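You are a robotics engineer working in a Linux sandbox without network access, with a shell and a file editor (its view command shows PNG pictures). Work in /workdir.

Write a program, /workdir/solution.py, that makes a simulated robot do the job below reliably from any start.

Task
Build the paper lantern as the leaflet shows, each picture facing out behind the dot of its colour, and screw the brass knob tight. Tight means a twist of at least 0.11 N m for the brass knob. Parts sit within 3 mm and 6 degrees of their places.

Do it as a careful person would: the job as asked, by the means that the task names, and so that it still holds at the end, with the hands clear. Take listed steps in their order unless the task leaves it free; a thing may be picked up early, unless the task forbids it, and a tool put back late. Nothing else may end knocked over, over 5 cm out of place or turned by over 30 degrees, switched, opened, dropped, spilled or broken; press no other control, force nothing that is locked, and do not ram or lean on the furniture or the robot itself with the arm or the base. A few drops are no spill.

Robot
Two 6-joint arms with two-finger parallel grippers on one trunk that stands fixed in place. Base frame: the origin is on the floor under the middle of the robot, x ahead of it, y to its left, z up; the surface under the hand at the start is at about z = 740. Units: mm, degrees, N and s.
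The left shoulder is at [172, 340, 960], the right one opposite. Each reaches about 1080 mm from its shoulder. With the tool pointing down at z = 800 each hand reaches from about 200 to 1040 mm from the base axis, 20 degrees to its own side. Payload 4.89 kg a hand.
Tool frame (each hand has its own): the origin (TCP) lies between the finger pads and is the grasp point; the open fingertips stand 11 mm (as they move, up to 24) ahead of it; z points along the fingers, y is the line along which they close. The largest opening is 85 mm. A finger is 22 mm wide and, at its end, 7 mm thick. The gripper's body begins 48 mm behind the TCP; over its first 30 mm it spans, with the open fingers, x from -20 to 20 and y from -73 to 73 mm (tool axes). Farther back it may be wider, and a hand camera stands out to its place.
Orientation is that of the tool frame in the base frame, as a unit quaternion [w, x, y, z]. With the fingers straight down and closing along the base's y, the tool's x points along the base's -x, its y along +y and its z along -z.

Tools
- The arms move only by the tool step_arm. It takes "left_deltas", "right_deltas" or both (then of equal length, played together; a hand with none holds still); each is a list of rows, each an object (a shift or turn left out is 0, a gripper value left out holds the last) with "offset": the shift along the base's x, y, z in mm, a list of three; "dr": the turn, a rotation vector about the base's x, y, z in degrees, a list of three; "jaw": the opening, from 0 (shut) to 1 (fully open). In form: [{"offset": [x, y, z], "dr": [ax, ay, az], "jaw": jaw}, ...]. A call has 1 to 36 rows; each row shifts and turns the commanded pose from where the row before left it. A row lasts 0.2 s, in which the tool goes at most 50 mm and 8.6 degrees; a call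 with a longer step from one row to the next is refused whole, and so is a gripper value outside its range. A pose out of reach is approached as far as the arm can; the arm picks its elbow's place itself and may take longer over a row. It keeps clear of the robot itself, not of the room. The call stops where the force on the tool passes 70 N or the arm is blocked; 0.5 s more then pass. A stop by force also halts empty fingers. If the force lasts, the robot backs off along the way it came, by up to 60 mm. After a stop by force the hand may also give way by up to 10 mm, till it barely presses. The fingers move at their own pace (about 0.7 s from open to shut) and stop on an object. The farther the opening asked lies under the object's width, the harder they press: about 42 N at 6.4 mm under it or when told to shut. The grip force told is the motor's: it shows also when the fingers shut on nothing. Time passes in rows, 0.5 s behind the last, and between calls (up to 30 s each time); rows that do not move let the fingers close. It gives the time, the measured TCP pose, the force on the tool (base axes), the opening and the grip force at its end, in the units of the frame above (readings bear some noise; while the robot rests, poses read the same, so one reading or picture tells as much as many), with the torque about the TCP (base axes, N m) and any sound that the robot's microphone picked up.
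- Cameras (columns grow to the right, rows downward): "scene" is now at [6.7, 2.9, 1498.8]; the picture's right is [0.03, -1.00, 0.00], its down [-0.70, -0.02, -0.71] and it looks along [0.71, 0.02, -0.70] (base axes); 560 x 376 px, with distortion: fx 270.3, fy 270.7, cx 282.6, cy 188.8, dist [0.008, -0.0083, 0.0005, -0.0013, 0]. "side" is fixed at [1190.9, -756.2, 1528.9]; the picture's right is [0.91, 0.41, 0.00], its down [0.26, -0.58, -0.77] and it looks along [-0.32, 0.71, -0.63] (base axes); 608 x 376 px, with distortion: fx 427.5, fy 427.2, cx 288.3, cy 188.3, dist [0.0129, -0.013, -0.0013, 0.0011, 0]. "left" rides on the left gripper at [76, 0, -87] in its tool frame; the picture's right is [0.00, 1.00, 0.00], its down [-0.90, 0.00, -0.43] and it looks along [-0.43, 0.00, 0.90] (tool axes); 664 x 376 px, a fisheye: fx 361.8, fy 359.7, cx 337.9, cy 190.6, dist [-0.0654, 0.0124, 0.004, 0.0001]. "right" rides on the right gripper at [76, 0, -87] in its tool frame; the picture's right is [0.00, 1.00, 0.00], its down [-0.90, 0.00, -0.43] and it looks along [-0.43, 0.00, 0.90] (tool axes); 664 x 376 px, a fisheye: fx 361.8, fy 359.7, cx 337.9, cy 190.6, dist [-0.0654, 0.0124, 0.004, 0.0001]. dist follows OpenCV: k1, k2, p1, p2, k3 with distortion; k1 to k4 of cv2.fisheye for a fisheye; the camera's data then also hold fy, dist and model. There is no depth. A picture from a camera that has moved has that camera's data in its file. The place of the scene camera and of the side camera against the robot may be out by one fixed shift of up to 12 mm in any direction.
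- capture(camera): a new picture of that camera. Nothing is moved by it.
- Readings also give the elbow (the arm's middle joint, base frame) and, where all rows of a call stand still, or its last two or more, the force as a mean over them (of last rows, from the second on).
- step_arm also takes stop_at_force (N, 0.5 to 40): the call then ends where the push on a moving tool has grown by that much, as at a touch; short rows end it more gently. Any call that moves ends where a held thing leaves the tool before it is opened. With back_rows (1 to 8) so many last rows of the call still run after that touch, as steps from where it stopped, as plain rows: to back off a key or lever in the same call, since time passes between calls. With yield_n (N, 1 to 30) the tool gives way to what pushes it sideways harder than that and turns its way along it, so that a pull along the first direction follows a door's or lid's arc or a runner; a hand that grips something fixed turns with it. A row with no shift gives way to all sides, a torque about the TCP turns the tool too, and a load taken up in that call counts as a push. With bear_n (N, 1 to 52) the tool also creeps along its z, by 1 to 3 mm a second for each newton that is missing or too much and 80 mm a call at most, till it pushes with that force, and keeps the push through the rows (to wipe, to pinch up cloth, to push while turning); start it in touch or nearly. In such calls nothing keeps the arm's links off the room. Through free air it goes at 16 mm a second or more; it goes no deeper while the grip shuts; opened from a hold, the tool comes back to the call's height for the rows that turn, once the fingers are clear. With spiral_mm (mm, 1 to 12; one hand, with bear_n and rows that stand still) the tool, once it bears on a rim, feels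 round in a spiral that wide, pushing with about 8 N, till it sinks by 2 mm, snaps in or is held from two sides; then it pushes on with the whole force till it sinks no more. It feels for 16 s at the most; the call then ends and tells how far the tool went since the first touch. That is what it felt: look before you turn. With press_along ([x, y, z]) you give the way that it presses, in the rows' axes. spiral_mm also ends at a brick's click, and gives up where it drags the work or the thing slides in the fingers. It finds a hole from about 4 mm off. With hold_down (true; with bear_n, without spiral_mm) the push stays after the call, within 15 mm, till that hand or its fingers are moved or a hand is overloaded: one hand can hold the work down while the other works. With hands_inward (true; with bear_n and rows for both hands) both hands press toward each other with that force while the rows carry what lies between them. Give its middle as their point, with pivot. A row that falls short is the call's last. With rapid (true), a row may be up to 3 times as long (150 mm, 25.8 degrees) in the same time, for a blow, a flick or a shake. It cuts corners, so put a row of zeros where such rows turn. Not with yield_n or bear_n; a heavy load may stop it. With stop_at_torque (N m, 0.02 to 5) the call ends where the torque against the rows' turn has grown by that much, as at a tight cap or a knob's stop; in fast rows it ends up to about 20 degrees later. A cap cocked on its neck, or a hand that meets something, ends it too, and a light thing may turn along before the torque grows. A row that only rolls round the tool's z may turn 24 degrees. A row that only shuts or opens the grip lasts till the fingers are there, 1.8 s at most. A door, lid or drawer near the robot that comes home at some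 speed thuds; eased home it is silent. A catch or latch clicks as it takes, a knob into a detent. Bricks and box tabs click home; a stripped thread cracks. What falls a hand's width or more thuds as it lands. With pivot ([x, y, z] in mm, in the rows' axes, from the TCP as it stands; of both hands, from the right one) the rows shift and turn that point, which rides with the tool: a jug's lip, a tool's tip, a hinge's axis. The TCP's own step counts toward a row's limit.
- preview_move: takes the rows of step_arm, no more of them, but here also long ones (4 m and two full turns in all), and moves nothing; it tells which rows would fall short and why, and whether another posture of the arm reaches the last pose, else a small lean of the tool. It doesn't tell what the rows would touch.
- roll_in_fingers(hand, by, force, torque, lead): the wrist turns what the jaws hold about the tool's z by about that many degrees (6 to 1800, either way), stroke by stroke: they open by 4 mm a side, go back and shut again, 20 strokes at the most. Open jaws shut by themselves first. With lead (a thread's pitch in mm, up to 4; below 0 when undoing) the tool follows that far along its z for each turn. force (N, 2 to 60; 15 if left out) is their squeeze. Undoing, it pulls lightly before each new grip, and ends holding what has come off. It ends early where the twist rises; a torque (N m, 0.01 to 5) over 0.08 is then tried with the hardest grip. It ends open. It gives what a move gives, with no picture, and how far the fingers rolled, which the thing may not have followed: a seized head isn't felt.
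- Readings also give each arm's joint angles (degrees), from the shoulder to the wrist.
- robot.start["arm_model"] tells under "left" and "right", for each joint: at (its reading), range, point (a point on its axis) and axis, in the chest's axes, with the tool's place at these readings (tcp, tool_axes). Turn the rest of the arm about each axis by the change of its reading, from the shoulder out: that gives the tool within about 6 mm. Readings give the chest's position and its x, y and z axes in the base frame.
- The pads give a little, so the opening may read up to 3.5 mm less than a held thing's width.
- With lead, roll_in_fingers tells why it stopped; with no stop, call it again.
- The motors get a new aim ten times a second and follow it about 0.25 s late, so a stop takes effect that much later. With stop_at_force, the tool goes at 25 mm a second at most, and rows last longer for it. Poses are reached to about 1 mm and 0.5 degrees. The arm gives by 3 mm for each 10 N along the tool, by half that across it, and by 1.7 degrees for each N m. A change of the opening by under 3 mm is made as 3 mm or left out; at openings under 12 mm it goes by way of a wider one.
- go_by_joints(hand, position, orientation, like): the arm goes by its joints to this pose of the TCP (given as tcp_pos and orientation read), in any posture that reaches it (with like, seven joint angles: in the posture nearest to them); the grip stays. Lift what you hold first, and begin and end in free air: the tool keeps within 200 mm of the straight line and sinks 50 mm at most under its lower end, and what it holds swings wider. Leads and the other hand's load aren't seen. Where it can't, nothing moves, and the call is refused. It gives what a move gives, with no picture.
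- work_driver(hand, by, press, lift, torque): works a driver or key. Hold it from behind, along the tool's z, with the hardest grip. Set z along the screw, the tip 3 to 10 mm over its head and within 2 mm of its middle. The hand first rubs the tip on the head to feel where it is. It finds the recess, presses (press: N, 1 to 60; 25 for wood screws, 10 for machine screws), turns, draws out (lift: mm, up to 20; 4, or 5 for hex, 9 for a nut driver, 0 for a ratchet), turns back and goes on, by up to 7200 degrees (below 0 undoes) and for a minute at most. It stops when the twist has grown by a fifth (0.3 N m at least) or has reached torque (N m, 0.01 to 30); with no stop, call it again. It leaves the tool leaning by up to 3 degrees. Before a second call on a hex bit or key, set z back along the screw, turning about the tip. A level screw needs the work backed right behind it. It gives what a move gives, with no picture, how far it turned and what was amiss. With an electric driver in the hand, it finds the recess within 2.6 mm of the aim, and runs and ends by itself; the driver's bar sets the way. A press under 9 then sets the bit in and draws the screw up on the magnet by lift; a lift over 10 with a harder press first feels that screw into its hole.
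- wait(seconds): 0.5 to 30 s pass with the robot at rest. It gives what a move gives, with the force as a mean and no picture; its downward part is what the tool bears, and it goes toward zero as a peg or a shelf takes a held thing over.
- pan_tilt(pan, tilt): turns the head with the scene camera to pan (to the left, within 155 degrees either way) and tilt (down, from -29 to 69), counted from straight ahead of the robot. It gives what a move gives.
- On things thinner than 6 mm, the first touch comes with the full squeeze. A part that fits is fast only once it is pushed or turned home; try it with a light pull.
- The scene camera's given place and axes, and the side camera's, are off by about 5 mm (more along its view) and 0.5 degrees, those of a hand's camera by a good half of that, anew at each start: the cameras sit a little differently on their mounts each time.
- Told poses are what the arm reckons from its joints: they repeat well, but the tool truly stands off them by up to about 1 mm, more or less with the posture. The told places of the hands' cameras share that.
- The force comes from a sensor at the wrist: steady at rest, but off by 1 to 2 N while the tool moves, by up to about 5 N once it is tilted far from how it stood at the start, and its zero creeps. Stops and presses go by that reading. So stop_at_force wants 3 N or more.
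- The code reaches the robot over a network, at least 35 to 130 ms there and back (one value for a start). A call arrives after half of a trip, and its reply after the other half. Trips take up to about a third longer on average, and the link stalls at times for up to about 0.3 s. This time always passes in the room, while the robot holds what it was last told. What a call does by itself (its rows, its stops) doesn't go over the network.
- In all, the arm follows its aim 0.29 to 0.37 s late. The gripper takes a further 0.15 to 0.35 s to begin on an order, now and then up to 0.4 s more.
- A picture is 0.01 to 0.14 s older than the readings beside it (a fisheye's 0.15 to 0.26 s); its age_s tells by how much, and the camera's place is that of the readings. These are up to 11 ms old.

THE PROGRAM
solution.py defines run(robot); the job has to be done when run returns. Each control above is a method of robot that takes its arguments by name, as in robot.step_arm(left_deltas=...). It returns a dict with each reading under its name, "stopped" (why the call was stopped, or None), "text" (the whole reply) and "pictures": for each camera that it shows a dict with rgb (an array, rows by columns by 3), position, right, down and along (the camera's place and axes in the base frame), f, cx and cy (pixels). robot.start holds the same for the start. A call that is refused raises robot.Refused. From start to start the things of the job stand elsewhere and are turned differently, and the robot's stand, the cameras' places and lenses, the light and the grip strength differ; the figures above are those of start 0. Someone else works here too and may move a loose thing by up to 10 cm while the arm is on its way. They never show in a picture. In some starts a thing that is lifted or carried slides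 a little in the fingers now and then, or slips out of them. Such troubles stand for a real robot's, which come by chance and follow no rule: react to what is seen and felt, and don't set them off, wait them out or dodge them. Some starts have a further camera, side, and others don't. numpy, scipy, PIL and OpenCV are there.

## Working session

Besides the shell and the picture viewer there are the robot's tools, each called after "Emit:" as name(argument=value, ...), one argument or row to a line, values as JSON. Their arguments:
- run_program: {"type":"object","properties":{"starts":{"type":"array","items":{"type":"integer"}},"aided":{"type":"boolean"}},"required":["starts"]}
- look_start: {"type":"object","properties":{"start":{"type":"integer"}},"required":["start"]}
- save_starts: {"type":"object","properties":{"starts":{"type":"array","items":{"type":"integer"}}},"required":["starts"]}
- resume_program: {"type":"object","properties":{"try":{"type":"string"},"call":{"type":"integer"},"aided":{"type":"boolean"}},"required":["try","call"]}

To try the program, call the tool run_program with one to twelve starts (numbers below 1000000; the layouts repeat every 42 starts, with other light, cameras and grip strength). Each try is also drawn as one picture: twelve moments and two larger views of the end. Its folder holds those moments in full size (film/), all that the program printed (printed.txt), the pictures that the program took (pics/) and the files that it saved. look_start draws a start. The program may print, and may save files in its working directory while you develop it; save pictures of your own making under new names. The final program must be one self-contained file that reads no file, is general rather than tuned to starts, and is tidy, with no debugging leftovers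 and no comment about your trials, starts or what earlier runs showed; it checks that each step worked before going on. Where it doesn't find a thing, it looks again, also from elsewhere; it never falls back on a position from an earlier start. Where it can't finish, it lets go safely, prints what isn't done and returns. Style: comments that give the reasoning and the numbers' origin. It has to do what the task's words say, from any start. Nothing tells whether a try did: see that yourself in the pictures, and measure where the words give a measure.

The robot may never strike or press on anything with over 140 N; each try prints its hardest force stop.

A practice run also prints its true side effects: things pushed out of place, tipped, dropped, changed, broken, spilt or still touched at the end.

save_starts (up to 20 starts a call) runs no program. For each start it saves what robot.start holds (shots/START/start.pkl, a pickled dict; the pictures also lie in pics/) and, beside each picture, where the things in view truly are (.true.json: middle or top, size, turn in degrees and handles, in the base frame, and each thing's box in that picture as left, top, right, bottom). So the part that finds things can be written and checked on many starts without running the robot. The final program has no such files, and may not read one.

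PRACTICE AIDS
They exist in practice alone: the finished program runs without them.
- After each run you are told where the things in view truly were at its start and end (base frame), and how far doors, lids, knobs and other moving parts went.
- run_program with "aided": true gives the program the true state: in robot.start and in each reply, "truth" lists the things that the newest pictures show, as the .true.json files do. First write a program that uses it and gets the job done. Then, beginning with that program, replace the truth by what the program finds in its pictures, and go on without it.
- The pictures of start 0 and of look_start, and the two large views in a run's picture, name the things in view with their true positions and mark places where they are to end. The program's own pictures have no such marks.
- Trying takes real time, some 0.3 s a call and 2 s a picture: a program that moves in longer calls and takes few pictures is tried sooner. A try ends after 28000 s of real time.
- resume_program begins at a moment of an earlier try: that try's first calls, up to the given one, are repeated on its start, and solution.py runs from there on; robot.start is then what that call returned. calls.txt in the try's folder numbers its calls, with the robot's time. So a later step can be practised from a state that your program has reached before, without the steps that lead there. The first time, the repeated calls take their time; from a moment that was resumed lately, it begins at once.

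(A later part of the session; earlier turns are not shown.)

```bash
cd /workdir/dev/src; cat 60_* 70_*
```

```text
# ----------------------------------------------------------------------------
# Choosing a hand and a grip
# ----------------------------------------------------------------------------

Grip = collections.namedtuple("Grip", "pose cost blind")
Plan = collections.namedtuple("Plan", "cost hand grip goal place")
NO_PLAN = Plan(np.inf, None, None, None, None)
ROUND, SQUARE = range(0, 360, 20), range(0, 360, 90)


def pinch(width, low, lean):
    """The tool's pose in a thing's frame, with the pads over its axis and their lowest corner at the height low."""
    back = 9.0  # the pads bear this far behind the tips
    height = low + back * np.cos(np.radians(lean)) + 11 * abs(np.sin(np.radians(lean)))
    return shift(z=height) @ fingers_down(0, lean) @ shift(z=back - fingertip(width))


def handle(kind, width, squeeze, spare, low, headings, most_lean, offsets=(), spots=(np.eye(4),), best_lean=0):
    """The jaws shut to squeeze under the thing's width and open to spare over it.

    A lean or an offset (along the heading, and up) buys reach at some cost. Leaning back hides
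    the thing's lower end from the camera, which costs more where it has to be fitted in."""
    kind.width, kind.shut, kind.opening, kind.grips = width, max(width - squeeze, 0), width + spare, []
    for spot, heading, (along, up), lean in itertools.product(spots, headings, [(0, 0), *offsets],
                                                              range(-most_lean, most_lean + 1, 5)):
        pose = inv(kind.rest) @ spot @ turn(z=heading) @ shift(along, 0, up) @ pinch(width, low, lean)
        upright_lean = np.degrees(np.arctan2(-pose[2, 0], -pose[2, 2]))
        kind.grips.append(Grip(pose, ((lean - best_lean) / 20) ** 2 + 3 * abs(along) / kind.radius + up / 2,
                               ((upright_lean - np.clip(upright_lean, 0, most_lean)) / 10) ** 2))


# The fingers stay above the candle's ring; they take posts and panels by their upper ends,
# the frame by one bar, the lid by its boss and the knob by its collar. With some lean, the
# camera sees the lower end of a post or panel from the side, which tells better if it has slid.
handle(CANDLE, 38, 6, 24, 14, ROUND, 50, [(-6, 0)])
handle(CHIMNEY, 55, 5, 24, 38, ROUND, 50, [(-6, 0)])
handle(POST, 18, 8, 13, 90, SQUARE, 45, best_lean=10)
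handle(PANEL, 4.2, 5, 16, 86, (0, 180), 60, [(-12, 0), (12, 0), (-12, 7), (12, 7)], best_lean=15)
handle(FRAME, 22, 8, 20, 1.5, (0, 180), 45, [(-22, 0), (22, 0)], [T @ shift(0, 49) for T in QUARTERS])
handle(LID, 26, 8, 20, 13.5, SQUARE, 50)
handle(KNOB, 24.8, 8, 18, 2, ROUND, 35)
handle(LYING_CANDLE, 38, 6, 24, 5, (0, 180), 55, spots=[shift(9)])
handle(LYING_CHIMNEY, 55, 5, 24, 13, (0, 180), 55, spots=[shift(19)])
handle(FALLEN_POST, 18, 8, 18, 2, (0, 180), 55, spots=[shift(x) for x in (36, 0, -36)])
FALLEN_POST.grips += [grip._replace(pose=T @ grip.pose) for T in (np.eye(4), END_OVER_END) for grip in POST.grips]
handle(LYING_KNOB, 24.8, 8, 18, 2, (), 0)
# On its side the knob is taken from over its tip, with the fingertips 6 mm past its axis. The
# least angle to that axis, 68 degrees, leaves the fingers' corners 1 mm over the table.
LYING_KNOB.grips = [Grip(shift(6, 0, 7) @ fingers_down(180, -angle) @ shift(z=-fingertip(24.8)), abs(angle - 103) / 30,
                         (angle - 68) / 6) for angle in range(68, 135, 5)]


def strain(hand, room, poses, opening):
    """What it costs to stand at these poses with that opening: near the joints' ends, or near other things."""
    joints = [hand.arm.joints(T) for T in poses]
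    if any(q is None for q in joints):
        return np.inf
    balls = hand.arm.balls(joints, hand_balls(opening))
    gap = np.min(room.gaps(balls) / np.clip(balls[..., 3] / 12, 1, 4))  # links want more room than fingers
    spare = np.minimum(joints - JOINT_LOW, JOINT_HIGH - joints).min()
    return np.inf if gap < 1 else 6 / gap + 3 * max(1 - spare / 20, 0) ** 2 + abs(joints[0][5]) / 300


def headroom(thing, grip, entry=0.0):
    """How far the tool rises to take its open fingers, or the thing, clear of the place where the thing rests."""
    tips = apply(thing.pose @ grip, [(x, 0, fingertip(thing.kind.opening)) for x in (-11, 11)])[:, 2].min()
    low, high = thing.heights
    return max(high + 14 - tips, LOW_THINGS + 8 - min(low, tips), entry + 15)


def raised(tool, by):
    """The tool's pose so much higher; where it is tilted to a side, along the pads."""
    return shift(*by * unit(UP - tool[2, 1] * tool[:3, 1])) @ tool


class Planner:
    """Plans for one thing among the others as they stand; each tool pose is judged only once."""

    def __init__(self, bench, thing):
        self.kind, self.known = thing.kind, {}
        self.rooms = {hand: bench.room(hand, thing) for hand in bench.hands}
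        self.grips = sorted(thing.kind.grips, key=lambda grip: grip.cost)

    def cost_at(self, hand, pose, grip, entry):
        tool = pose @ grip
        key = hand, entry, *np.round(tool[:3], 2).ravel()
            self.known[key] = np.inf
            if abs(tool[2, 1]) < 0.7 and hand.arm.joints(tool) is not None:
                rise = headroom(Thing(self.kind, pose), grip, entry)
                line = [raised(tool, by) for by in (0, rise, rise / 2, 12)]
                self.known[key] = strain(hand, self.rooms[hand], line, self.kind.opening) + 4 * abs(tool[2, 1])

    def plan(self, start, places, most=np.inf):
        """The least costly hand, grip and goal for a straight lift from one place and a straight descent into another."""
        best, goals = NO_PLAN, [(place, goal) for place in places for goal in variants(self.kind, place)]
        for (grip, cost, blind), hand in itertools.product(self.grips, self.rooms):
            if cost < most:
                cost += self.cost_at(hand, start.pose, grip, start.entry)
            for place, goal in goals if cost < most else ():
                total = cost + blind * (place.entry > 0)
                if total < most and total + self.cost_at(hand, goal, grip, place.entry) < most:
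                    best = Plan(total + self.cost_at(hand, goal, grip, place.entry), hand, grip, goal, place)
                    most = best.cost
        return best


def variants(kind, place):
    """The poses in a place in which a thing of this kind looks the same."""
    period = (kind.upright if tilt_of(place.pose) < 45 else kind).period
    return [yawed(place.pose, angle) for angle in range(0, 360, period or 20)]


def slots_of(holder):
    _, slots, depth = HOLDERS[holder.kind]
    return [Place(holder.pose @ T, depth, (holder,)) for T in slots]


def sockets_of(base):
    return [Place(base.pose @ T, SOCKET_DEPTH, (base,)) for T in SOCKETS]


def free_spots(bench, thing, kind):
    """Places on the table for a thing in that form, with room round them and well apart from each other."""
    spots = np.array([(x, y, TABLE + 10) for x in range(450, 851, 25) for y in range(-450, 451, 25)], float)
    balls = np.c_[spots, np.zeros(len(spots))][:, None]
    gaps = bench.room(bench.hands[0], thing, floor=0).clearance(balls) - 1.42 * kind.radius
    # Roomy spots at an easy distance from the robot come first, and among those the nearer ones.
    merit = (np.minimum(gaps, 110) - 0.3 * abs(spots[:, 0] - 650)
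             - 0.05 * np.linalg.norm(spots - thing.pose[:3, 3], axis=1))
    merit[gaps <= 15], chosen = -np.inf, []
    while len(chosen) < 6 and merit.max() > -np.inf:
        chosen.append(spots[merit.argmax()])
        merit[np.linalg.norm(spots - chosen[-1], axis=1) < 120] = -np.inf
    return [Place(standing(x, y, TABLE, yaw) @ kind.rest, 0.0, ()) for x, y, _ in chosen
            for yaw in range(0, kind.period or 1, 45)]


def stopovers(bench, thing, kind):
    """Places to put a thing down in that form so as to take it anew: free slots and sockets, or free spots of table."""
    if kind not in (POST, PLAIN_POST, PANEL):
        return free_spots(bench, thing, kind)
    places = [place for holder in bench.all(*HOLDERS) if HOLDERS[holder.kind][0].name == kind.name
              for place in slots_of(holder)] + sockets_of(*bench.all(BASE)) * (kind is not PANEL)
    return [place._replace(pose=place.pose @ T) for place in places for T in QUARTERS[:kind.period // 90:1 + (kind is PANEL)]
            if all(apart(place.pose, other.pose)[0] > 20 for other in bench.all(POST, PANEL) if other is not thing)]


def choose(bench, thing, seat, later=()):
    """The plan for a thing's next move: to its seat, or to a stopover where that makes it much easier.

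    later holds the things that will stand in the lantern by the time this one goes in. What has
    fallen over is first stood up somewhere, so that it goes to its seat in the usual grip."""
    kind, now, start = thing.kind, Planner(bench, thing), thing.place._replace(pose=thing.pose)
    bench.things += later
    then, places = Planner(bench, thing), stopovers(bench, thing, kind)
    seats = [seat] if kind in (kind.upright, LYING_KNOB) else stopovers(bench, thing, kind.upright)
    del bench.things[len(bench.things) - len(later):]
    best = then.plan(start, seats)
    most = best.cost - 6  # a second pick is worth as much as a lean of 50 degrees
    for place in places:
        second = then.plan(place, seats, most)
        if second.hand:
            first = now.plan(start, [place], most - second.cost)
            if first.hand:
                best, most = first, first.cost + second.cost - 0.5
    return best
# ----------------------------------------------------------------------------
# Looking over the table
# ----------------------------------------------------------------------------

SURE = 0.27  # things that are well seen score 0.3 to 0.8 in find, look-alikes up to 0.2
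# Measured tints of the panels' plain backs, and the hues (angles from that tint) of the dots and pictures.
PLAIN = np.array([0.22, -0.01])
HUES = {"green": 200, "purple": 80, "red": 10, "yellow": -82}


def walls_at(right, left):
    return [cuboid(1500, 100, 0, 2500, y=y) for y in (right - 100, left + 100)]


def overview(bench, aside=0):
    """Pictures from high up that cover the table about twice over, each hand taking its own half."""
    views = []
    for hand in bench.hands:
        # The forearm stands 175 mm farther out than the hand, and a wall may be as near as 590 mm.
        for x, y, z, lean in ((520, 140, 1120, -10), (730, 140, 1075, -5), (760, 380, 1075, -10), (500, 380, 1110, -10)):
            if bench.travel(hand, shift(x - aside, (y - abs(aside)) * hand.arm.side, z) @ fingers_down(0, lean), OPEN):
                views.append(hand.look())
    return views


def table_area(views):
    """Where the middle of a thing can be: 20 mm within the green top's far edge and ends.

    The floor beyond them has the colour of the holders."""
    x, y = np.meshgrid(np.arange(500.0, 1400, 10), np.arange(-900.0, 901, 10), indexing="ij")
    points, green = np.stack([x.ravel(), y.ravel(), np.full(x.size, TABLE)], -1), np.zeros(x.size, bool)
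    for view in views:
        green |= view.shows(points) & (view.shares(points, ["table"]) > 0.5)
    green = green.reshape(x.shape)
    depths, widths = x[green.mean(1) > 0.15, 0], y[0, green.mean(0) > 0.17]
    return 250, depths.max(initial=1000) - 20, widths.min(initial=-560) + 20, widths.max(initial=560) - 20


def cover(things):
    """Boxes that keep the things, with some room round them, out of a search for something else."""
    return [(T, half + 8) for thing in things for T, half, _ in thing.solids]


def near(bench, pose, reach):
    """The part of the table's area that lies within reach of a pose."""
    low, high = np.reshape(bench.area, (2, 2)).T
    return np.clip(pose[:2, 3] + [[-reach], [reach]], low, high).T.ravel()


def discover(bench, kind):
    """The pose of a thing not yet known. What shows faintly is looked at from nearer, then the table from elsewhere."""
    for attempt, aside in enumerate((-50, 70, 120, None)):
        pose, score = find(kind, bench.views, cover(bench.things), bench.area)
        if kind is LEAFLET:
            score *= 1.5  # it is seen from behind and partly, and nothing else is like it
        elif 0.08 < score < SURE:
            view = bench.look_at(np.array(circle(kind.radius + 20, TABLE + 10, *pose[:2, 3])), UP, 250 + kind.radius)
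            pose, score = find(kind, [view], cover(bench.things), near(bench, pose, 40))
        if score > SURE - 0.02 * attempt:
            return pose
        if aside is not None:
            bench.views += overview(bench, aside)
    raise Trouble(f"no {kind.name} is to be seen")


def circle_base(bench, hand, base):
    """Five pictures of the base. The more the tool's turn differs between them, the more they tell."""
    options = bench.viewpoints(hand, [aimed(apply(base.pose, (0, 0, BASE_TOP)), *aim) for aim in itertools.product(
        (280, 310, 350), range(0, 360, 30), (-20, 0, 20))])
    poses = [min(options, key=lambda T: apart(T, fingers_down())[1] + T[2, 3] / 4)] if options else []
    while 0 < len(poses) < 5:
        poses.append(max(options, key=lambda T: min(min(apart(T, other)[1], 100) + 50 * np.linalg.norm(
            T[:3, 2] - other[:3, 2]) for other in poses) - T[2, 3] / 4))
    return [hand.look() for T in sorted(poses, key=lambda T: hand.arm.joints(T)[5]) if bench.travel(hand, T, OPEN)]


def calibrate(hand, base, views):
    """Measure how the camera sits on the hand from its pictures of the base; gives the base's pose for this arm."""
    sights = []
    for view in views:
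        if view.hand is hand and view.shows(apply(base.pose, rectangle(66, 66, BASE_TOP))).all():
            ray = unit(base.pose[:3, 3] - view.pose[:3, 3])
            pose = sweep(BASE.shape, [view], [shift(*depth * ray) @ base.pose @ turn(z=a) for a in range(-4, 5, 2)
                                              for depth in range(-8, 9, 4)], 14)
            for _ in range(2):
                pose, support = refine(BASE.shape, [view], pose, [5, 5, 5, 2, 2, 2], reaches=(4, 3, 2, 1.5))
            if support > 0.6:
                sights.append((view.told, inv(view.pose) @ pose))
    if len(sights) < 4:
        raise Trouble(f"the {hand.name} camera does not get a good sight of the base")

    def misfits(values):
        """Six values move the camera and six the base. Each misfit is divided by what may be expected of it."""
        rows = [values / [4, 4, 4, 0.4, 0.4, 0.4, 20, 20, 1, 0.1, 0.1, 10]]
        for told, seen in sights:
            error = inv(base.pose @ small_move(values[6:])) @ told @ small_move(values[:6]) @ seen
            rows += [error[:3, 3] / 0.7, rotvec(error) / [0.25, 0.25, 0.1] / (np.linalg.norm(seen[:3, 3]) / 300) ** 2]
        return np.concatenate(rows)

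    values = optimize.least_squares(misfits, np.zeros(12), loss="soft_l1").x
    hand.camera_error = small_move(values[:6])
    return base.pose @ shift(*values[6:9]) @ turn(z=values[11])


def colour_at(views, points, normal, blocks):
    """The tint of a flat patch, counted from the plain one, and how well it was seen (1 is a good sight)."""
    total, weight = np.zeros(2), 1e-6
    for view in views:
        facing = unit(view.pose[:3, 3] - points.mean(0)) @ normal
        seen = view.shows(points, blocks)
        if facing > 0.2 and seen.mean() > 0.3:
            worth = seen.mean() ** 2 * min(facing / 0.5, 1) * 300 / np.linalg.norm(view.pose[:3, 3] - points.mean(0))
            total += worth * (sample(view.tints, view.pixels(points[seen])[None])[0, :, :2].mean(0) - PLAIN)
            weight += worth
    return total / weight, weight


def name_colours(tints):
    """The four colours' names, shared out over four tints so that the hues agree best."""
    hues = np.radians(list(HUES.values()))
    match = unit(np.array(tints)) @ [np.cos(hues), np.sin(hues)]
    return [list(HUES)[k] for k in optimize.linear_sum_assignment(match, maximize=True)[1]]


def read_dots(base, views):
    """For each colour, the turn from the base's x to its dot."""
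    tints = [colour_at(views, apply(base.pose @ T, circle(2.5, DOT[2], DOT[0])), UP, [])[0] for T in QUARTERS]
    return dict(zip(name_colours(tints), QUARTERS))


def read_picture(bench, panel, views):
    """Turn a panel's pose so that its picture faces along -y; gives the picture's tint."""
    window = [(x, -2.2, z) for x in range(-30, 31, 4) for z in range(28, 91, 4)]
    faces = [(apply(panel.pose @ T, window), -(panel.pose @ T)[:3, 1]) for T in QUARTERS[::2]]
    tried = []
    for _ in range(5):
        tints, weights = zip(*(colour_at(views, *face, bench.blocks(panel)) for face in faces))
        # Pictures lie 0.25 and more from the plain tint, backs under 0.08.
        strengths = np.linalg.norm(tints, axis=1)
        front = np.argmax(strengths)
        if strengths[front] > 0.13 and weights[front] > 0.5:
            panel.pose = panel.pose @ QUARTERS[2 * front]
            return tints[front]
        points, normal = faces[front if strengths[front] > 0.13 else np.argmin(weights)]
        tried.append(bench.look_at(points, normal, 250, panel, tried=tried))
        views.append(tried[-1])
    raise Trouble("a panel's picture cannot be made out")


def dark_line(view, face, blocks):
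    """For the post's face at +x of this pose: how much darker (log) a line near its middle is, and its width in pixels."""
    points = apply(face, [[(9, y, z) for y in range(-7, 8)] for z in range(30, 119, 4)])
    seen = view.shows(points.reshape(-1, 3), blocks).reshape(points.shape[:2]).all(1)
    if seen.sum() < 6 or (view.pose[:3, 3] - points[0, 0]) @ face[:3, 0] < 0:
        return 0.0, 0.0
    pixels = view.pixels(points[seen])
    profile = np.median(sample(view.tints, pixels)[..., 2], 0)
    across = unit(pixels[-1, 7] - pixels[0, 7])[::-1] * [1, -1]
    return (max(min(profile[:k].max(), profile[k + 1:].max()) - profile[k] for k in range(4, 11)),
            np.median(abs((pixels[:, -1] - pixels[:, 0]) @ across)))


def read_grooves(bench, post, views):
    """Turn a post's pose so that its grooves face along x and y. Of two opposite faces just one has a groove."""
    blocks, votes, tried, fresh = bench.blocks(post), np.zeros(4), [], list(views)
    while True:
        for view in fresh:
            pose = sweep(post.kind.shape, [view], [post.pose], 4, blocks)
            pose, support = refine(post.kind.shape, [view], pose, [1, 1, 0, 0, 0, 1], blocks)
            if support > 0.55:
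                # Grain makes lines up to 0.24, from close by under 0.15. Most grooves make 0.5 and more.
                darkness, width = np.transpose([dark_line(view, pose @ T, blocks) for T in QUARTERS])
                votes += np.clip((darkness - 0.24) / 0.25, 0, 1) - 0.4 * ((width > 16) & (darkness < 0.15))
        way = votes[:2] - votes[2:]
        if abs(way).min() > 1.1 or len(tried) == 6:
            break
        faces = np.array([post.pose @ T for k, T in enumerate(QUARTERS) if abs(way[k % 2]) <= 1.1])
        points = np.concatenate([apply(face, [(9.5, 0, z) for z in range(30, 119, 20)]) for face in faces])
        fresh = [bench.look_at(points, np.repeat(faces[:, :3, 0], 5, 0), 210, tried=tried)]
        tried += fresh
        views += fresh
    if abs(way).min() < 0.35:
        raise Trouble("a post's grooves cannot be made out")
    post.kind, post.pose = POST, post.pose @ turn(z=np.degrees(np.arctan2(*np.sign(way)[::-1])) - 45)


def survey(bench):
    """Find every thing, which way the posts and panels face, and the dots; gives the dots."""
    for hand in bench.hands:
        hand.rise(max(1110 - hand.pose[2, 3], 0))
    # Until it is found, the leaflet, 270 mm high, may stand anywhere before the robot.
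    bench.unknown, bench.walls = [cuboid(535, 420, TABLE, TABLE + 270, x=765)], walls_at(-590, 590)
    bench.views = overview(bench)
    bench.area = table_area(bench.views)
    bench.walls = walls_at(bench.area[2] - 50, bench.area[3] + 50)  # a wall may stand behind either end of the table
    for kind in (BASE, LEAFLET):
        bench.things.append(Thing(kind, discover(bench, kind)))
    base, leaflet = bench.things
    bench.unknown = [slab(TABLE + 140)]  # no part is taller than a post in its holder
    close = [view for hand in bench.hands[::-1] for view in circle_base(bench, hand, base)]
    poses = [calibrate(hand, base, close + bench.views) for hand in bench.hands]
    base.pose = between(*poses, 0.5)
    base.pose[2, 3] = TABLE
    base.place = Place(base.pose, 0.0, ())
    for hand, pose in zip(bench.hands, poses):
        hand.arm_error = shift(*(base.pose - pose)[:3, 3])
    leaflet.pose = settle(LEAFLET, bench.views, [leaflet.pose @ turn(z=a) for a in (0, -1, 1)], 8, [])[0]
    for kind, part in ((POST_HOLDER, PLAIN_POST), (PANEL_HOLDER, PANEL), (PANEL_HOLDER, PANEL)):
        holder = Thing(kind, discover(bench, filled(kind, [(part, T) for T in HOLDERS[kind][1]])))
        bench.things += [holder] + [Thing(part, place.pose, place) for place in slots_of(holder)]
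    for kind in (FRAME, LID, CANDLE, CHIMNEY, LYING_KNOB):
        bench.things.append(Thing(kind, discover(bench, kind)))
    bench.unknown = []
    views, bench.views = bench.views, []
    for post in bench.all(PLAIN_POST):
        read_grooves(bench, post, views)
    panels = bench.all(PANEL)
    for panel, colour in zip(panels, name_colours([read_picture(bench, panel, views) for panel in panels])):
        panel.name = f"{colour} panel"
    return read_dots(base, close)
```

```bash
cd /workdir/dev/src; cat 75_* 80_* 85_* 89_*
```

```text
# ----------------------------------------------------------------------------
# Keeping track of things at close range
# ----------------------------------------------------------------------------

SEEN = 0.56  # close up, 0.65 and more of a thing's outline lies on edges; 0.5 at most where it is not there


def group_of(bench, thing):
    """The things that move as one with this one, the leading one first, and the kind that they form."""
    holders = [support for support in thing.place.supports if support.kind in HOLDERS]
    if not holders:
        return [thing], thing.kind
    holder = holders[0]
    parts = [part for part in bench.things if holder in part.place.supports]
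    return [holder, *parts], filled(holder.kind, [(part.kind, inv(holder.pose) @ part.pose) for part in parts])


def move_group(group, pose):
    motion = pose @ inv(group[0].pose)
    for thing in group:
        thing.pose = motion @ thing.pose


def confirm(bench, thing, view, reach):
    """Measure the pose of a resting thing anew; raises Lost where the view does not show it there."""
    group, kind = group_of(bench, thing)
    turns = (0, -4, 4) if kind.period and kind.radius < 50 else (0,)
    pose, support = settle(kind, [view], [yawed(group[0].pose, a) for a in turns], reach, bench.blocks(*group))
    if support > SEEN:
        move_group(group, pose)
    if support <= SEEN or len(group) > 1 and not follow(bench, thing, [view]):
        raise Lost(f"the {thing.name} is not where it was")


def search(bench, thing):
    """Find a thing that has been moved or has fallen: round its last place first, then all over the table."""
    group, kind = group_of(bench, thing)
    others = [other for other in bench.things if other not in group]
    x, y = group[0].pose[:2, 3]
    reach = 130 + kind.radius  # it may have been moved by 100 mm
    bench.unknown = [cuboid(reach, reach, TABLE, TABLE + np.ptp(thing.heights) + 10, x, y, is_round=True)]
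    around = np.array([point for radius in (50, 110) for point in circle(radius, TABLE + 5, x, y)])
    views = []
    for attempt in range(6):
        if attempt < 4:
            views.append(bench.look_at(around, UP, 330, *group, tried=views))
            area = near(bench, group[0].pose, reach)
        else:
            views += overview(bench, 70 * (attempt - 4))
            area = bench.area
        if attempt < 1 + (kind.name == "post"):
            continue
        if kind.name == "post":
            (pose, score), form = find_post(views, others, area), FALLEN_POST
        else:
            pose, score, form = max(((*find(form, views, cover(others), area), form) for form in kind.forms),
                                    key=lambda option: option[1])
        if score > SURE:
            move_group(group, pose)
            if len(group) == 1:
                thing.kind, thing.place = form, Place(pose, 0.0, ())
            bench.unknown = []
            if form is FALLEN_POST:
                tell_ends(bench, thing, views)
            return
    raise Trouble(f"the {thing.name} is nowhere to be seen")


def tell_ends(bench, post, far_views):
    """Measure a fallen post closely, and which end is its foot: the tenon there is 2 mm longer, and blunt."""
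    others, blocks, views = [thing for thing in bench.things if thing is not post], bench.blocks(post), []
    ends, area = apply(post.pose, [(-9, 0, 0), (-9, 0, 130)]), near(bench, post.pose @ shift(z=66), 90)
    for count in (3, 5):
        while len(views) < count:
            views.append(bench.look_at(ends, UP, 210, post, tried=views))
        pose, votes = find_post(far_views + views, others, area)[0], 0.0
        for view in views:
            seen, _ = refine(SHAFT, [view], sweep(SHAFT, [view], [pose], 3, blocks), [1, 1, 2, 0.5, 0.5, 1], blocks)
            kept, flipped = (refine(TENONS, [view], T, [0.2, 0.2, 0.2, 0, 0, 0], blocks, reaches=[1.5])[1]
                             for T in (seen, seen @ END_OVER_END))
            votes += kept - flipped  # about 0.2 in a good picture
        if abs(votes) > 0.3:
            break
    post.pose = pose @ END_OVER_END if votes < 0 else pose


def by_the_base(bench, view):
    """Correct a fresh picture's pose, and with it the hand's, by where it shows the fixed base."""
    hand, (base,) = view.hand, bench.all(BASE)
    seen, _ = refine(BASE.shape, [view], base.pose, [1.2, 1.2, 1, 0.15, 0.15, 0.2], bench.blocks(base),
                     reaches=(4, 3, 2, 1.5))
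    view.correction = hand.correction = base.pose @ inv(seen) @ hand.correction
    if hand.load:
        hand.load.pose = hand.pose @ inv(hand.grip)
    return view


def follow(bench, part, views):
    """Measure a part in a holder or in the lantern anew, which may have shifted within its play; gives whether it was seen."""
    spreads = [0.7, 0.7, 0.2, 0.5, 0.5, 2] if part.kind in (POST, PANEL) else [1.5, 1.5, 0.5, 0.5, 0.5, 1.5]
    shape, blocks = part.kind.shape, bench.blocks(part)
    leans = (0, -0.7, 0.7, -1.4, 1.4) if part.kind is PANEL else (0,)
    shifted = sweep(shape, views, [part.pose @ turn(x=a) for a in leans], 5, blocks)
    kept, moved = (refine(shape, views, T, spreads, blocks) for T in (part.pose, shifted))
    pose, support = moved if moved[1] > kept[1] + 0.04 else kept
    if support > SEEN:
        part.pose = pose
    return support > SEEN


def stands(bench, part, views):
    """Whether a part is seen in its place in the lantern: in these pictures, or else in up to three from elsewhere."""
    pieces = part.kind.shape.pieces[::7]
    points, normals = apply(part.pose, pieces[:, 0]), unit(pieces[:, 2:].sum(1)) @ part.pose[:3, :3].T
    for _ in range(3):
        if views and follow(bench, part, views[-1:]):
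            return True
        views.append(by_the_base(bench, bench.look_at(points, normals, 240, tried=views)))
    return follow(bench, part, views[-1:])


def measure_grip(bench, hand, view):
    """Measure how the held thing sits: it can slide down along the pads and swing between them."""
    thing, blocks = hand.load, bench.blocks(hand.load)
    shape, pads = thing.kind.shape, hand.pose @ shift(z=fingertip(hand.gap) - 9)
    pose, _ = refine(shape, [view], thing.pose, [0, 0.5, 0, 0.7, 0, 0.7], blocks, pads)
    # The camera looks along the pads, so only the edges that run across the picture tell of a slide.
    points, _, normals, lengths = shape.outline(view, inv(view.pose) @ pose, blocks)
    weights = lengths * normals[:, 1] ** 2
    drops, drifts = np.array(list(itertools.product(np.arange(-2, 15, 0.4), np.arange(-1.5, 1.6, 0.5)))).T
    slides = np.outer(drifts, unit(np.cross(pads[:3, 1], UP))) - np.outer(drops, UP)
    hang = np.linalg.norm((pose - pads)[:3, 3] @ pads[:3, ::2])
    options = []
    for angle in np.arange(-16, 16.1, 0.4):
        swung = pads @ turn(y=angle) @ inv(pads) @ pose
        scores = view.edginess(view.pixels(apply(swung, points) + slides[:, None]), normals) @ weights
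        # Its weight pulls the thing down, and keeps what hangs far below the pads from swinging.
        scores *= 1 - 0.008 * abs(drops) - 0.06 * abs(drifts) - (0.004 + 0.0009 * hang) * abs(angle)
        options.append((scores.max(), shift(*slides[scores.argmax()]) @ swung))
    pose, support = refine(shape, [view], max(options, key=lambda option: option[0])[1], [1, 0.5, 1, 0.7, 1.5, 0.7],
                           blocks, pads)
    if support > 0.45:
        thing.pose, hand.grip = pose, inv(pose) @ hand.pose


def sway(place, before):
    """The level motion that takes a place's mouth along with its supports, from their poses `before`."""
    old, new = [], []
    for support, pose in zip(place.supports, before):
        height = place.pose[2, 3] + place.entry - pose[2, 3]
        corners = rectangle(support.kind.radius, support.kind.radius, height)
        old += list(apply(pose, corners) @ [1, 1j, 0])
        new += list(apply(support.pose, corners) @ [1, 1j, 0])
    middle, moved = np.mean(old), np.mean(new)
    angle = np.angle(np.sum((np.array(new) - moved) * np.conj(np.array(old) - middle)), deg=True)
    return standing(moved.real, moved.imag, 0, angle) @ shift(-middle.real, -middle.imag)
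# ----------------------------------------------------------------------------
# Taking and placing
# ----------------------------------------------------------------------------

TOUCH = 4.0  # N; the force reading is off by up to 2 N while the tool moves
# The tightest fit, panel in groove, has 0.6 mm of play to each side: taps 0.9 mm apart cannot miss it.
TAPS = sorted(itertools.product(0.9 * np.arange(-2, 3), repeat=2), key=lambda tap: np.hypot(tap[0], 1.1 * tap[1]))[:21]


def take(bench, thing, plan):
    """Pick a thing up and lift it clear, looking at it on the way down."""
    hand, kind = plan.hand, thing.kind
    rise = headroom(thing, plan.grip)
    if not bench.travel(hand, raised(thing.pose @ plan.grip, rise), kind.opening):
        raise Trouble(f"there is no free way to the {thing.name}")
    confirm(bench, thing, hand.look(), 8)
    hand.move(raised(thing.pose @ plan.grip, rise - 2))
    if hand.feel(raised(thing.pose @ plan.grip, 3), 5, 1.5 * TOUCH):
        raise Lost(f"the fingers met something on their way to the {thing.name}")
    confirm(bench, thing, hand.look(), 4)
    hand.move(thing.pose @ plan.grip)
    # The closing pads centre the thing and square it up; the other errors stay in the grip.
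    error = inv(thing.pose @ plan.grip) @ hand.pose
    hand.jaw(kind.shut)
    if not hand.holds(thing):
        raise Lost(f"the fingers closed to {hand.gap:.0f} mm, not on the {thing.name}")
    hand.load, hand.grip = thing, plan.grip @ shift(error[0, 3], 0, error[2, 3]) @ turn(y=rotvec(error)[1])
    rise, thing.place = headroom(thing, plan.grip, thing.place.entry), Place(thing.pose, 0.0, ())
    if hand.feel(raised(thing.pose @ hand.grip, rise), 5, 20):
        raise Trouble(f"the {thing.name} does not come free")


def aim(bench, hand, place, goal):
    """Look at the held thing and at its place; gives the pose in which it should meet the place's mouth."""
    in_lantern = any(support.kind not in HOLDERS for support in place.supports)
    view = by_the_base(bench, hand.look()) if in_lantern else hand.look()
    measure_grip(bench, hand, view)
    before = [support.place.pose if in_lantern else support.pose for support in place.supports]
    for support in place.supports:
        if support.kind in HOLDERS:
            with contextlib.suppress(Lost):  # a leaning hand sees too little of it
                confirm(bench, support, view, 4)
        elif support.kind is not BASE:
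            follow(bench, support, [view])
    return sway(place, before) @ goal if place.supports else goal


def feel_in(hand, mouth, goal, entry, rim):
    """Lower the held thing through the mouth of its place, which it would meet at the height rim over the goal.

    Gives whether it went in. Its height rests on the measured grip, so it only serves to tell rim from floor."""
    def lower(pose, to, step, force):
        return hand.feel(shift(z=to) @ pose @ hand.grip, step, force)

    def height():
        return hand.load.pose[2, 3] - goal[2, 3]

    # Each short step takes out the error that the one before has left.
    if any(lower(mouth, *stage, TOUCH) for stage in ((rim + 4, 5), (rim + 2, 1), (max(entry - 8, -3), 1))):
        if entry and height() > max(rim - entry / 2, entry - 4):
            return False
    if height() > 15:
        lower(goal, 4, 5, 3 * TOUCH)  # grooves rub
    for _ in range(2):
        if height() > 1 or apart(hand.load.pose, goal)[0] > 1.5:
            lower(goal, -3, 1, 1.5 * TOUCH)
    return not entry or height() < rim - entry / 2


def has_caught(bench, hand, lid):
    """Whether the held knob has caught on its thread: then a light pull takes the lid along."""
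    low = hand.pose
    pose, _ = refine(LID.shape, [hand.look()], lid.pose, [1.5, 1.5, 1.5, 0.5, 0.5, 1], bench.blocks(lid))
    # The lid stays in the frame, into which it sinks by 7 mm. The first move may only take the push off.
    for _ in range(2):
        hand.move(shift(z=4) @ low)
    view = hand.look()
    stayed, came = (refine(LID.shape, [view], T, [0.5, 0.5, 0.3, 0.3, 0.3, 0.3], bench.blocks(lid), reaches=[1.5])[1]
                    for T in (pose, shift(*(hand.pose - low)[:3, 3]) @ pose))
    if stayed > came + 0.1:
        return False
    hand.feel(shift(z=-3) @ low, 1, TOUCH)
    return True


def let_go(hand):
    """Open the fingers and rise clear of what they held."""
    thing, hand.load = hand.load, None
    hand.jaw(thing.kind.opening)
    hand.rise(headroom(thing, hand.grip))


def put(bench, hand, place, goal):
    """Carry the held thing to a place, feel it in and let go."""
    thing = hand.load
    if not bench.travel(hand, shift(z=headroom(Thing(thing.kind, goal), hand.grip, place.entry)) @ goal @ hand.grip):
        raise Trouble(f"there is no free way for the {thing.name}")
    highest = -np.inf  # of the tool at a touch, which shows a slide that the pictures have missed
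    for count, (a, b) in enumerate(TAPS[:1] + TAPS):
        if count % 5 == 1 or not count:
            mouth = aim(bench, hand, place, goal)
        rim = place.entry + np.clip(highest - (goal @ hand.grip)[2, 3] - place.entry, 0, 12)
        tap = shift(b, a)
        if thing.kind is PANEL:
            # Along its own plane a panel is led by the posts' tapered tops, and a holder's slot is 4 mm too long.
            tap = shift(y=a) @ (turn(z=np.degrees(b / PITCH)) if len(place.supports) == 2 else shift(3 * b))
        entered = feel_in(hand, mouth @ tap, goal @ tap, place.entry, rim)
        if place.supports and place.supports[0].kind is LID:
            entered = has_caught(bench, hand, *place.supports)  # the knob sinks too little for its height to tell
        if entered:
            let_go(hand)
            thing.rest_in(place._replace(pose=goal))
            return
        highest = max(highest, hand.pose[2, 3])
        hand.rise(max(highest, (goal @ hand.grip)[2, 3] + rim) + 7 - hand.pose[2, 3])
    raise Trouble(f"the {thing.name} does not go in")


def set_down(bench, hand):
    """Put what a hand still holds on a free spot of the table."""
    planner = Planner(bench, hand.load)
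    options = [(planner.cost_at(hand, goal, hand.grip, 0.0), place, goal)
               for place in free_spots(bench, hand.load, hand.load.kind) for goal in variants(hand.load.kind, place)]
    cost, place, goal = min(options, key=lambda option: option[0], default=(np.inf, None, None))
    if cost == np.inf:
        raise Trouble(f"there is no free spot for the {hand.load.name}")
    put(bench, hand, place, goal)


def rake_strokes(bench, thing, tool):
    """The free strokes (first and last pose of the tool) that draw a thing 55 mm along with the tool's lower corner."""
    (_, (half_width, half_thickness, _), _), *_ = tool.kind.solids
    # The corner goes into the frame's opening, behind the lid's boss, and behind any other thing.
    behind, height = {FRAME: (-20, 3), LID: (27, 15)}.get(thing.kind, (thing.kind.radius + 8, 3))
    room = bench.room(bench.hands[0], thing, tool, floor=0)
    for azimuth, tilt, flip in itertools.product(range(120, 241, 15), (-35, -20, 20, 35), (90, -90)):
        way = turn(z=azimuth)[:3, 0]
        corner = thing.pose[:3, 3] - (behind + half_thickness) * way
        first = standing(*corner[:2], TABLE + height, azimuth + flip) @ turn(y=tilt) @ shift(-np.sign(tilt) * half_width)
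        swept = [shift(*by * way) for by in (15, 35, 55)]
        if min(room.clearance(np.array([filling(kind, T @ pose) for T in swept])).min()
               for kind, pose in ((tool.kind, first), (thing.kind, thing.pose))) > 20:
            yield first, shift(*65 * way) @ first, swept[-1] @ thing.pose


def rake(bench, thing):
    """Draw a thing nearer that lies just out of reach, with a post or panel that is then put back in its holder.

    Gives whether there was a way to do so."""
    best, picker = (np.inf,), Planner(bench, thing)
    for tool in bench.things:
        if len(group_of(bench, tool)[0]) > 1 and len(group_of(bench, thing)[0]) == 1:
            planner, origin = Planner(bench, tool), tool.place._replace(pose=tool.pose)
            for first, last, drawn in rake_strokes(bench, thing, tool):
                cost = min(picker.cost_at(hand, drawn, grip.pose, 0.0) + grip.cost
                           for hand in bench.hands for grip in picker.grips)
                plan = planner.plan(origin, [Place(first, 1.0, ())], best[0] - cost) if cost < best[0] else NO_PLAN
                if plan.hand and planner.cost_at(plan.hand, last, plan.grip, 1.0) < np.inf:
                    best = plan.cost + cost, tool, origin, plan, last, drawn
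    if best[0] == np.inf:
        return False
    _, tool, origin, plan, last, drawn = best
    hand = plan.hand
    try:
        take(bench, tool, plan)
        above = shift(z=headroom(Thing(tool.kind, plan.goal), hand.grip))
        if bench.travel(hand, above @ plan.goal @ hand.grip):
            measure_grip(bench, hand, hand.look())
            if not hand.feel(plan.goal @ hand.grip, 3, TOUCH):
                hand.feel(last @ hand.grip, 3, 1.5 * TOUCH)
                thing.pose = drawn
                hand.move(between(hand.pose, plan.goal @ hand.grip, 0.1))
            hand.move(above @ hand.pose, step=12)
        put(bench, hand, origin, origin.pose)
    except Trouble as trouble:
        recover(bench, hand, tool, trouble, origin, origin)
    search(bench, thing)
    return True


def recover(bench, hand, thing, trouble, origin, target):
    """After a failed move from one place to another: put a held thing back, or find one that is lost."""
    print(f"Trying again: {trouble}.")
    if hand.load:
        try:
            put(bench, hand, origin, origin.pose)
        except Lost as further:
            trouble = further
    if not isinstance(trouble, Lost):
        return
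    hand.jaw(thing.kind.opening)
    hand.rise(np.clip(thing.heights[1] + 50 - hand.pose[2, 3], 20, max(TABLE + 230 - hand.pose[2, 3], 20)))
    if len(group_of(bench, thing)[0]) == 1:
        kind, spot = thing.kind, thing.pose[:2, 3]
        for place in (origin, target):
            # Over the mouth of a place it may just have slid in; the arm goes on by two rows or so before it stops.
            if place.supports and np.linalg.norm(place.pose[:2, 3] - spot) < 100:
                thing.rest_in(place)
                if stands(bench, thing, []):
                    return
        thing.kind = kind
        thing.rest_in(Place(standing(*spot, TABLE) @ kind.rest, 0.0, ()))
    search(bench, thing)


def install(bench, thing, seat, later=()):
    """Bring a thing to its seat and see that it stands there. With `later`, only as far as a stopover."""
    for _ in range(10):
        plan = choose(bench, thing, seat, later)
        if not plan.hand and rake(bench, thing):
            continue
        if later and (plan.place is seat or not plan.hand):
            return
        if not plan.hand:
            raise Trouble(f"no hand can bring the {thing.name} to its place")
        origin = thing.place._replace(pose=thing.pose)
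        try:
            take(bench, thing, plan)
            put(bench, plan.hand, plan.place, plan.goal)
            if plan.place is seat:
                view = by_the_base(bench, plan.hand.look())
                for support in seat.supports:
                    if support.kind is not BASE:
                        follow(bench, support, [view])
                if not stands(bench, thing, [view]):
                    raise Lost(f"the {thing.name} is not seen in its place")
        except Trouble as trouble:
            recover(bench, plan.hand, thing, trouble, origin, plan.place._replace(pose=plan.goal))
        if thing.kind is PLAIN_POST:
            read_grooves(bench, thing, [])
        for goal in variants(thing.kind, seat):
            if thing.place.supports == seat.supports and np.all(np.less(apart(thing.pose, goal), 10)):
                thing.place = seat._replace(pose=goal)
                return
    raise Trouble(f"the {thing.name} could not be put in")
# ----------------------------------------------------------------------------
# Screwing the knob on
# ----------------------------------------------------------------------------

THREAD, TURNS = 1.0, 6  # mm a turn, and turns from the thread's start to the lid, as measured
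# N m. On the lid the twist rises to a level of 0.15 to 0.2, over the 0.11 that is asked, and
# about 15 degrees on it climbs by 0.1 a degree. The reading is good to about 0.03.
SEATED, FIRM = 0.14, 0.24


def wrist_stroke(bench, knob):
    """A hand, and its grips from the start to the end of a clockwise stroke round the lantern's axis.

    No stroke is near a half turn, so each new grip centres the wobbly lantern in another direction."""
    planner, axis, options = Planner(bench, knob), knob.place.pose @ shift(z=-THREAD * TURNS), []
    for hand, lean, span, first in itertools.product(bench.hands, range(0, 36, 5), (270, 120, 90, 60), range(0, 360, 15)):
        grips = [turn(z=a) @ pinch(KNOB.width, 3, lean) for a in np.arange(first, first - span - 1, -7.5)]
        costs = [planner.cost_at(hand, axis, grip, 0.0) for grip in grips[::2]]
        if max(costs) < np.inf and np.abs(np.diff([hand.arm.joints(axis @ grip) for grip in grips[::2]], axis=0)).max() < 40:
            options.append((max(costs) / 3 + lean / 10 + 240 / span, hand, [axis @ grip for grip in grips]))
    if not options:
        raise Trouble("no hand can turn the knob")
    return min(options, key=lambda option: option[0])[1:]


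def tighten(hand, stroke, zero):
    """Turn degree by degree, as the twist cannot be stopped in time in a quick row; gives whether it is tight."""
    poses = [between(A, B, share) for A, B in zip(stroke[:7], stroke[1:]) for share in np.arange(7) / 7]
    twists = []
    for A, B in zip(poses, poses[1:]):
        # From pose to pose and not from the measured one, whose errors would add up against the held knob.
        hand.play([{"offset": list((B - A)[:3, 3]), "dr": list(rotvec(B @ inv(A)))}])
        twists.append(hand.torque[2] - zero)
        if twists[-1] > FIRM or len(twists) > 20 and min(twists[-20:]) > SEATED:
            return True
    return False


def spin(hand, stroke, pace):
    """Turn through a stroke at this pace (degrees a row); gives whether the twist has risen on the way."""
    # The hand sinks a little more than the thread, which presses the knob on with about 2 N.
    sinking = [shift(z=-z) @ T for z, T in zip(np.linspace(0, 1, len(stroke)), stroke)]
    return bool(hand.play(hand.rows(sinking[1:], angle=pace), stop_at_torque=0.08))


def turn_back(hand, stroke):
    here = np.argmin([apart(hand.pose, T)[1] for T in stroke])
    if np.allclose(stroke[0][:3, 2], -UP):
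        # Only the last joint turns, so the way back may be quick.
        hand.play(hand.rows(stroke[:here + 1:3][::-1], angle=25) + [{}, {}], rapid=True)
    else:
        hand.move(*stroke[here::-1])
    if apart(hand.pose, stroke[0])[0] > 1.5:
        hand.move(stroke[0])


def reach_knob(bench, hand, knob, grip):
    """Bring the open fingers down round the knob; gives whether it was seen there and nothing was in their way."""
    if not bench.travel(hand, shift(z=headroom(knob, inv(knob.pose) @ grip)) @ grip, KNOB.opening):
        raise Trouble("there is no free way to the knob")
    return (follow(bench, knob, [by_the_base(bench, hand.look())])
            and not hand.feel(shift(*(knob.pose - knob.place.pose)[:2, 3]) @ grip, 5, TOUCH))


def screw(bench, knob):
    """Turn the knob from above, stroke by stroke, until it is tight."""
    hand, stroke = wrist_stroke(bench, knob)
    for attempt in itertools.count():
        if reach_knob(bench, hand, knob, stroke[0]):
            break
        hand.rise(30)
        if attempt == 2:
            raise Trouble("the fingers do not get round the knob")
        if not stands(bench, knob, []):
            seat = knob.place
            search(bench, knob)
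            install(bench, knob, seat)
    span, seated, tight = 7.5 * (len(stroke) - 1), False, False
    for turned in np.arange(0, 2 * TURNS * 360, span):
        zero = hand.torque[2]
        hand.jaw(KNOB.shut)
        held = hand.holds(knob)
        if held and seated:
            seated, tight = False, tighten(hand, stroke, zero)
        elif held:
            seated = spin(hand, stroke, 8.0 if turned + span < TURNS * 360 - 40 else 2.6)
        hand.jaw(KNOB.opening)
        if tight or not held:
            break
        turn_back(hand, stroke)
    hand.rise(60)
    if not tight:
        raise Trouble("the knob does not get tight")
    knob.pose = knob.place.pose @ shift(z=-THREAD * TURNS)
    knob.place = knob.place._replace(pose=knob.pose)
# ----------------------------------------------------------------------------
# The job
# ----------------------------------------------------------------------------

def build(bench, dots, done):
    """The leaflet's steps. Heights and the depths of the fits are from the kit's measured sizes."""
    base, candle, chimney, frame, lid, knob = (bench.all(kind)[0] for kind in (
        BASE, CANDLE, CHIMNEY, FRAME, LID, LYING_KNOB))
    posts, panels = bench.all(POST), {panel.name.split()[0]: panel for panel in bench.all(PANEL)}
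    # The far sockets come first, and of two the one that is farther from the holder: no post is then in the way.
    sockets = sorted(sockets_of(base), key=lambda place: -2 * place.pose[0, 3] - apart(place.pose, posts[0].pose)[0] / 2)
    sides = {colour: base.pose @ dots[colour] @ turn(z=90) @ shift(0, -PITCH, BASE_TOP) for colour in HUES}
    top = {frame: Place(base.pose @ shift(z=128), 9.0, tuple(posts)),
           lid: Place(base.pose @ shift(z=131.5), 7.0, (frame,)),
           knob: Place(base.pose @ shift(z=163), 4.0, (lid,))}

    def step(thing, seat):
        if thing not in done:
            install(bench, thing, seat)
            done.append(thing)

    # A part that the grown lantern would put out of reach is fetched nearer while it can be.
    later = [Thing(POST, place.pose) for place in sockets] + [Thing(PANEL, pose) for pose in sides.values()]
    for thing, seat in top.items():
        if not done:
            install(bench, thing, seat, later)
        later = later + [Thing(thing.kind, seat.pose)]
    for thing in (candle, chimney):
        step(thing, Place(base.pose @ shift(z=BASE_TOP), 8.0, (base,)))
    for socket in sockets[sum(post in done for post in posts):]:
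        step(min((post for post in posts if post not in done),
                 key=lambda post: Planner(bench, post).plan(post.place._replace(pose=post.pose), [socket]).cost), socket)
    for colour in ("green", "purple", "red", "yellow"):
        beside = sorted(posts, key=lambda post: apart(post.pose, sides[colour])[0])[:2]
        step(panels[colour], Place(sides[colour], 110.5, tuple(beside)))
    for thing, seat in top.items():
        step(thing, seat)
    screw(bench, knob)


def inspect(bench, done):
    """Look at the finished lantern from three sides; raises Trouble if a part is not seen to sit in its place."""
    axis, views = bench.all(BASE)[0].pose, []
    points = apply(axis, [point for z in (20, 100, 170) for point in circle(60, z)])
    for _ in range(3):
        views.append(by_the_base(bench, bench.look_at(points, unit(points - apply(axis, (0, 0, 50))), 280, tried=views)))
    for part in done:
        # The panels hide candle and chimney, and with the ring they hold them in place.
        if part.kind not in (CANDLE, CHIMNEY):
            seen = follow(bench, part, views) or stands(bench, part, [])
            distance, angle = apart(part.pose, part.place.pose)
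            if not seen or distance > 3 or angle > 6:
                raise Trouble(f"the {part.name} " + (f"is {distance:.1f} mm and {angle:.0f} degrees out of place"
                                                     if seen else "is not seen in its place"))


def run(robot):
    bench, done = Bench(robot), []
    try:
        build(bench, survey(bench), done)
        inspect(bench, done)
        print("The lantern is built and its knob is tight.")
    except (Trouble, robot.Refused) as trouble:
        left = [thing.name for thing in bench.things if hasattr(thing.kind, "grips") and thing not in done]
        print(f"Not finished: {trouble}. Not put in: {(', '.join(left) or 'none') if done else 'all'} of the parts.")
    for hand in sorted(bench.hands, key=lambda hand: hand.load is None):
        try:
            if hand.load:
                set_down(bench, hand)
            bench.park(hand)
        except (Trouble, robot.Refused) as trouble:
            print(f"The {hand.name} arm stays where it is: {trouble}.")
```

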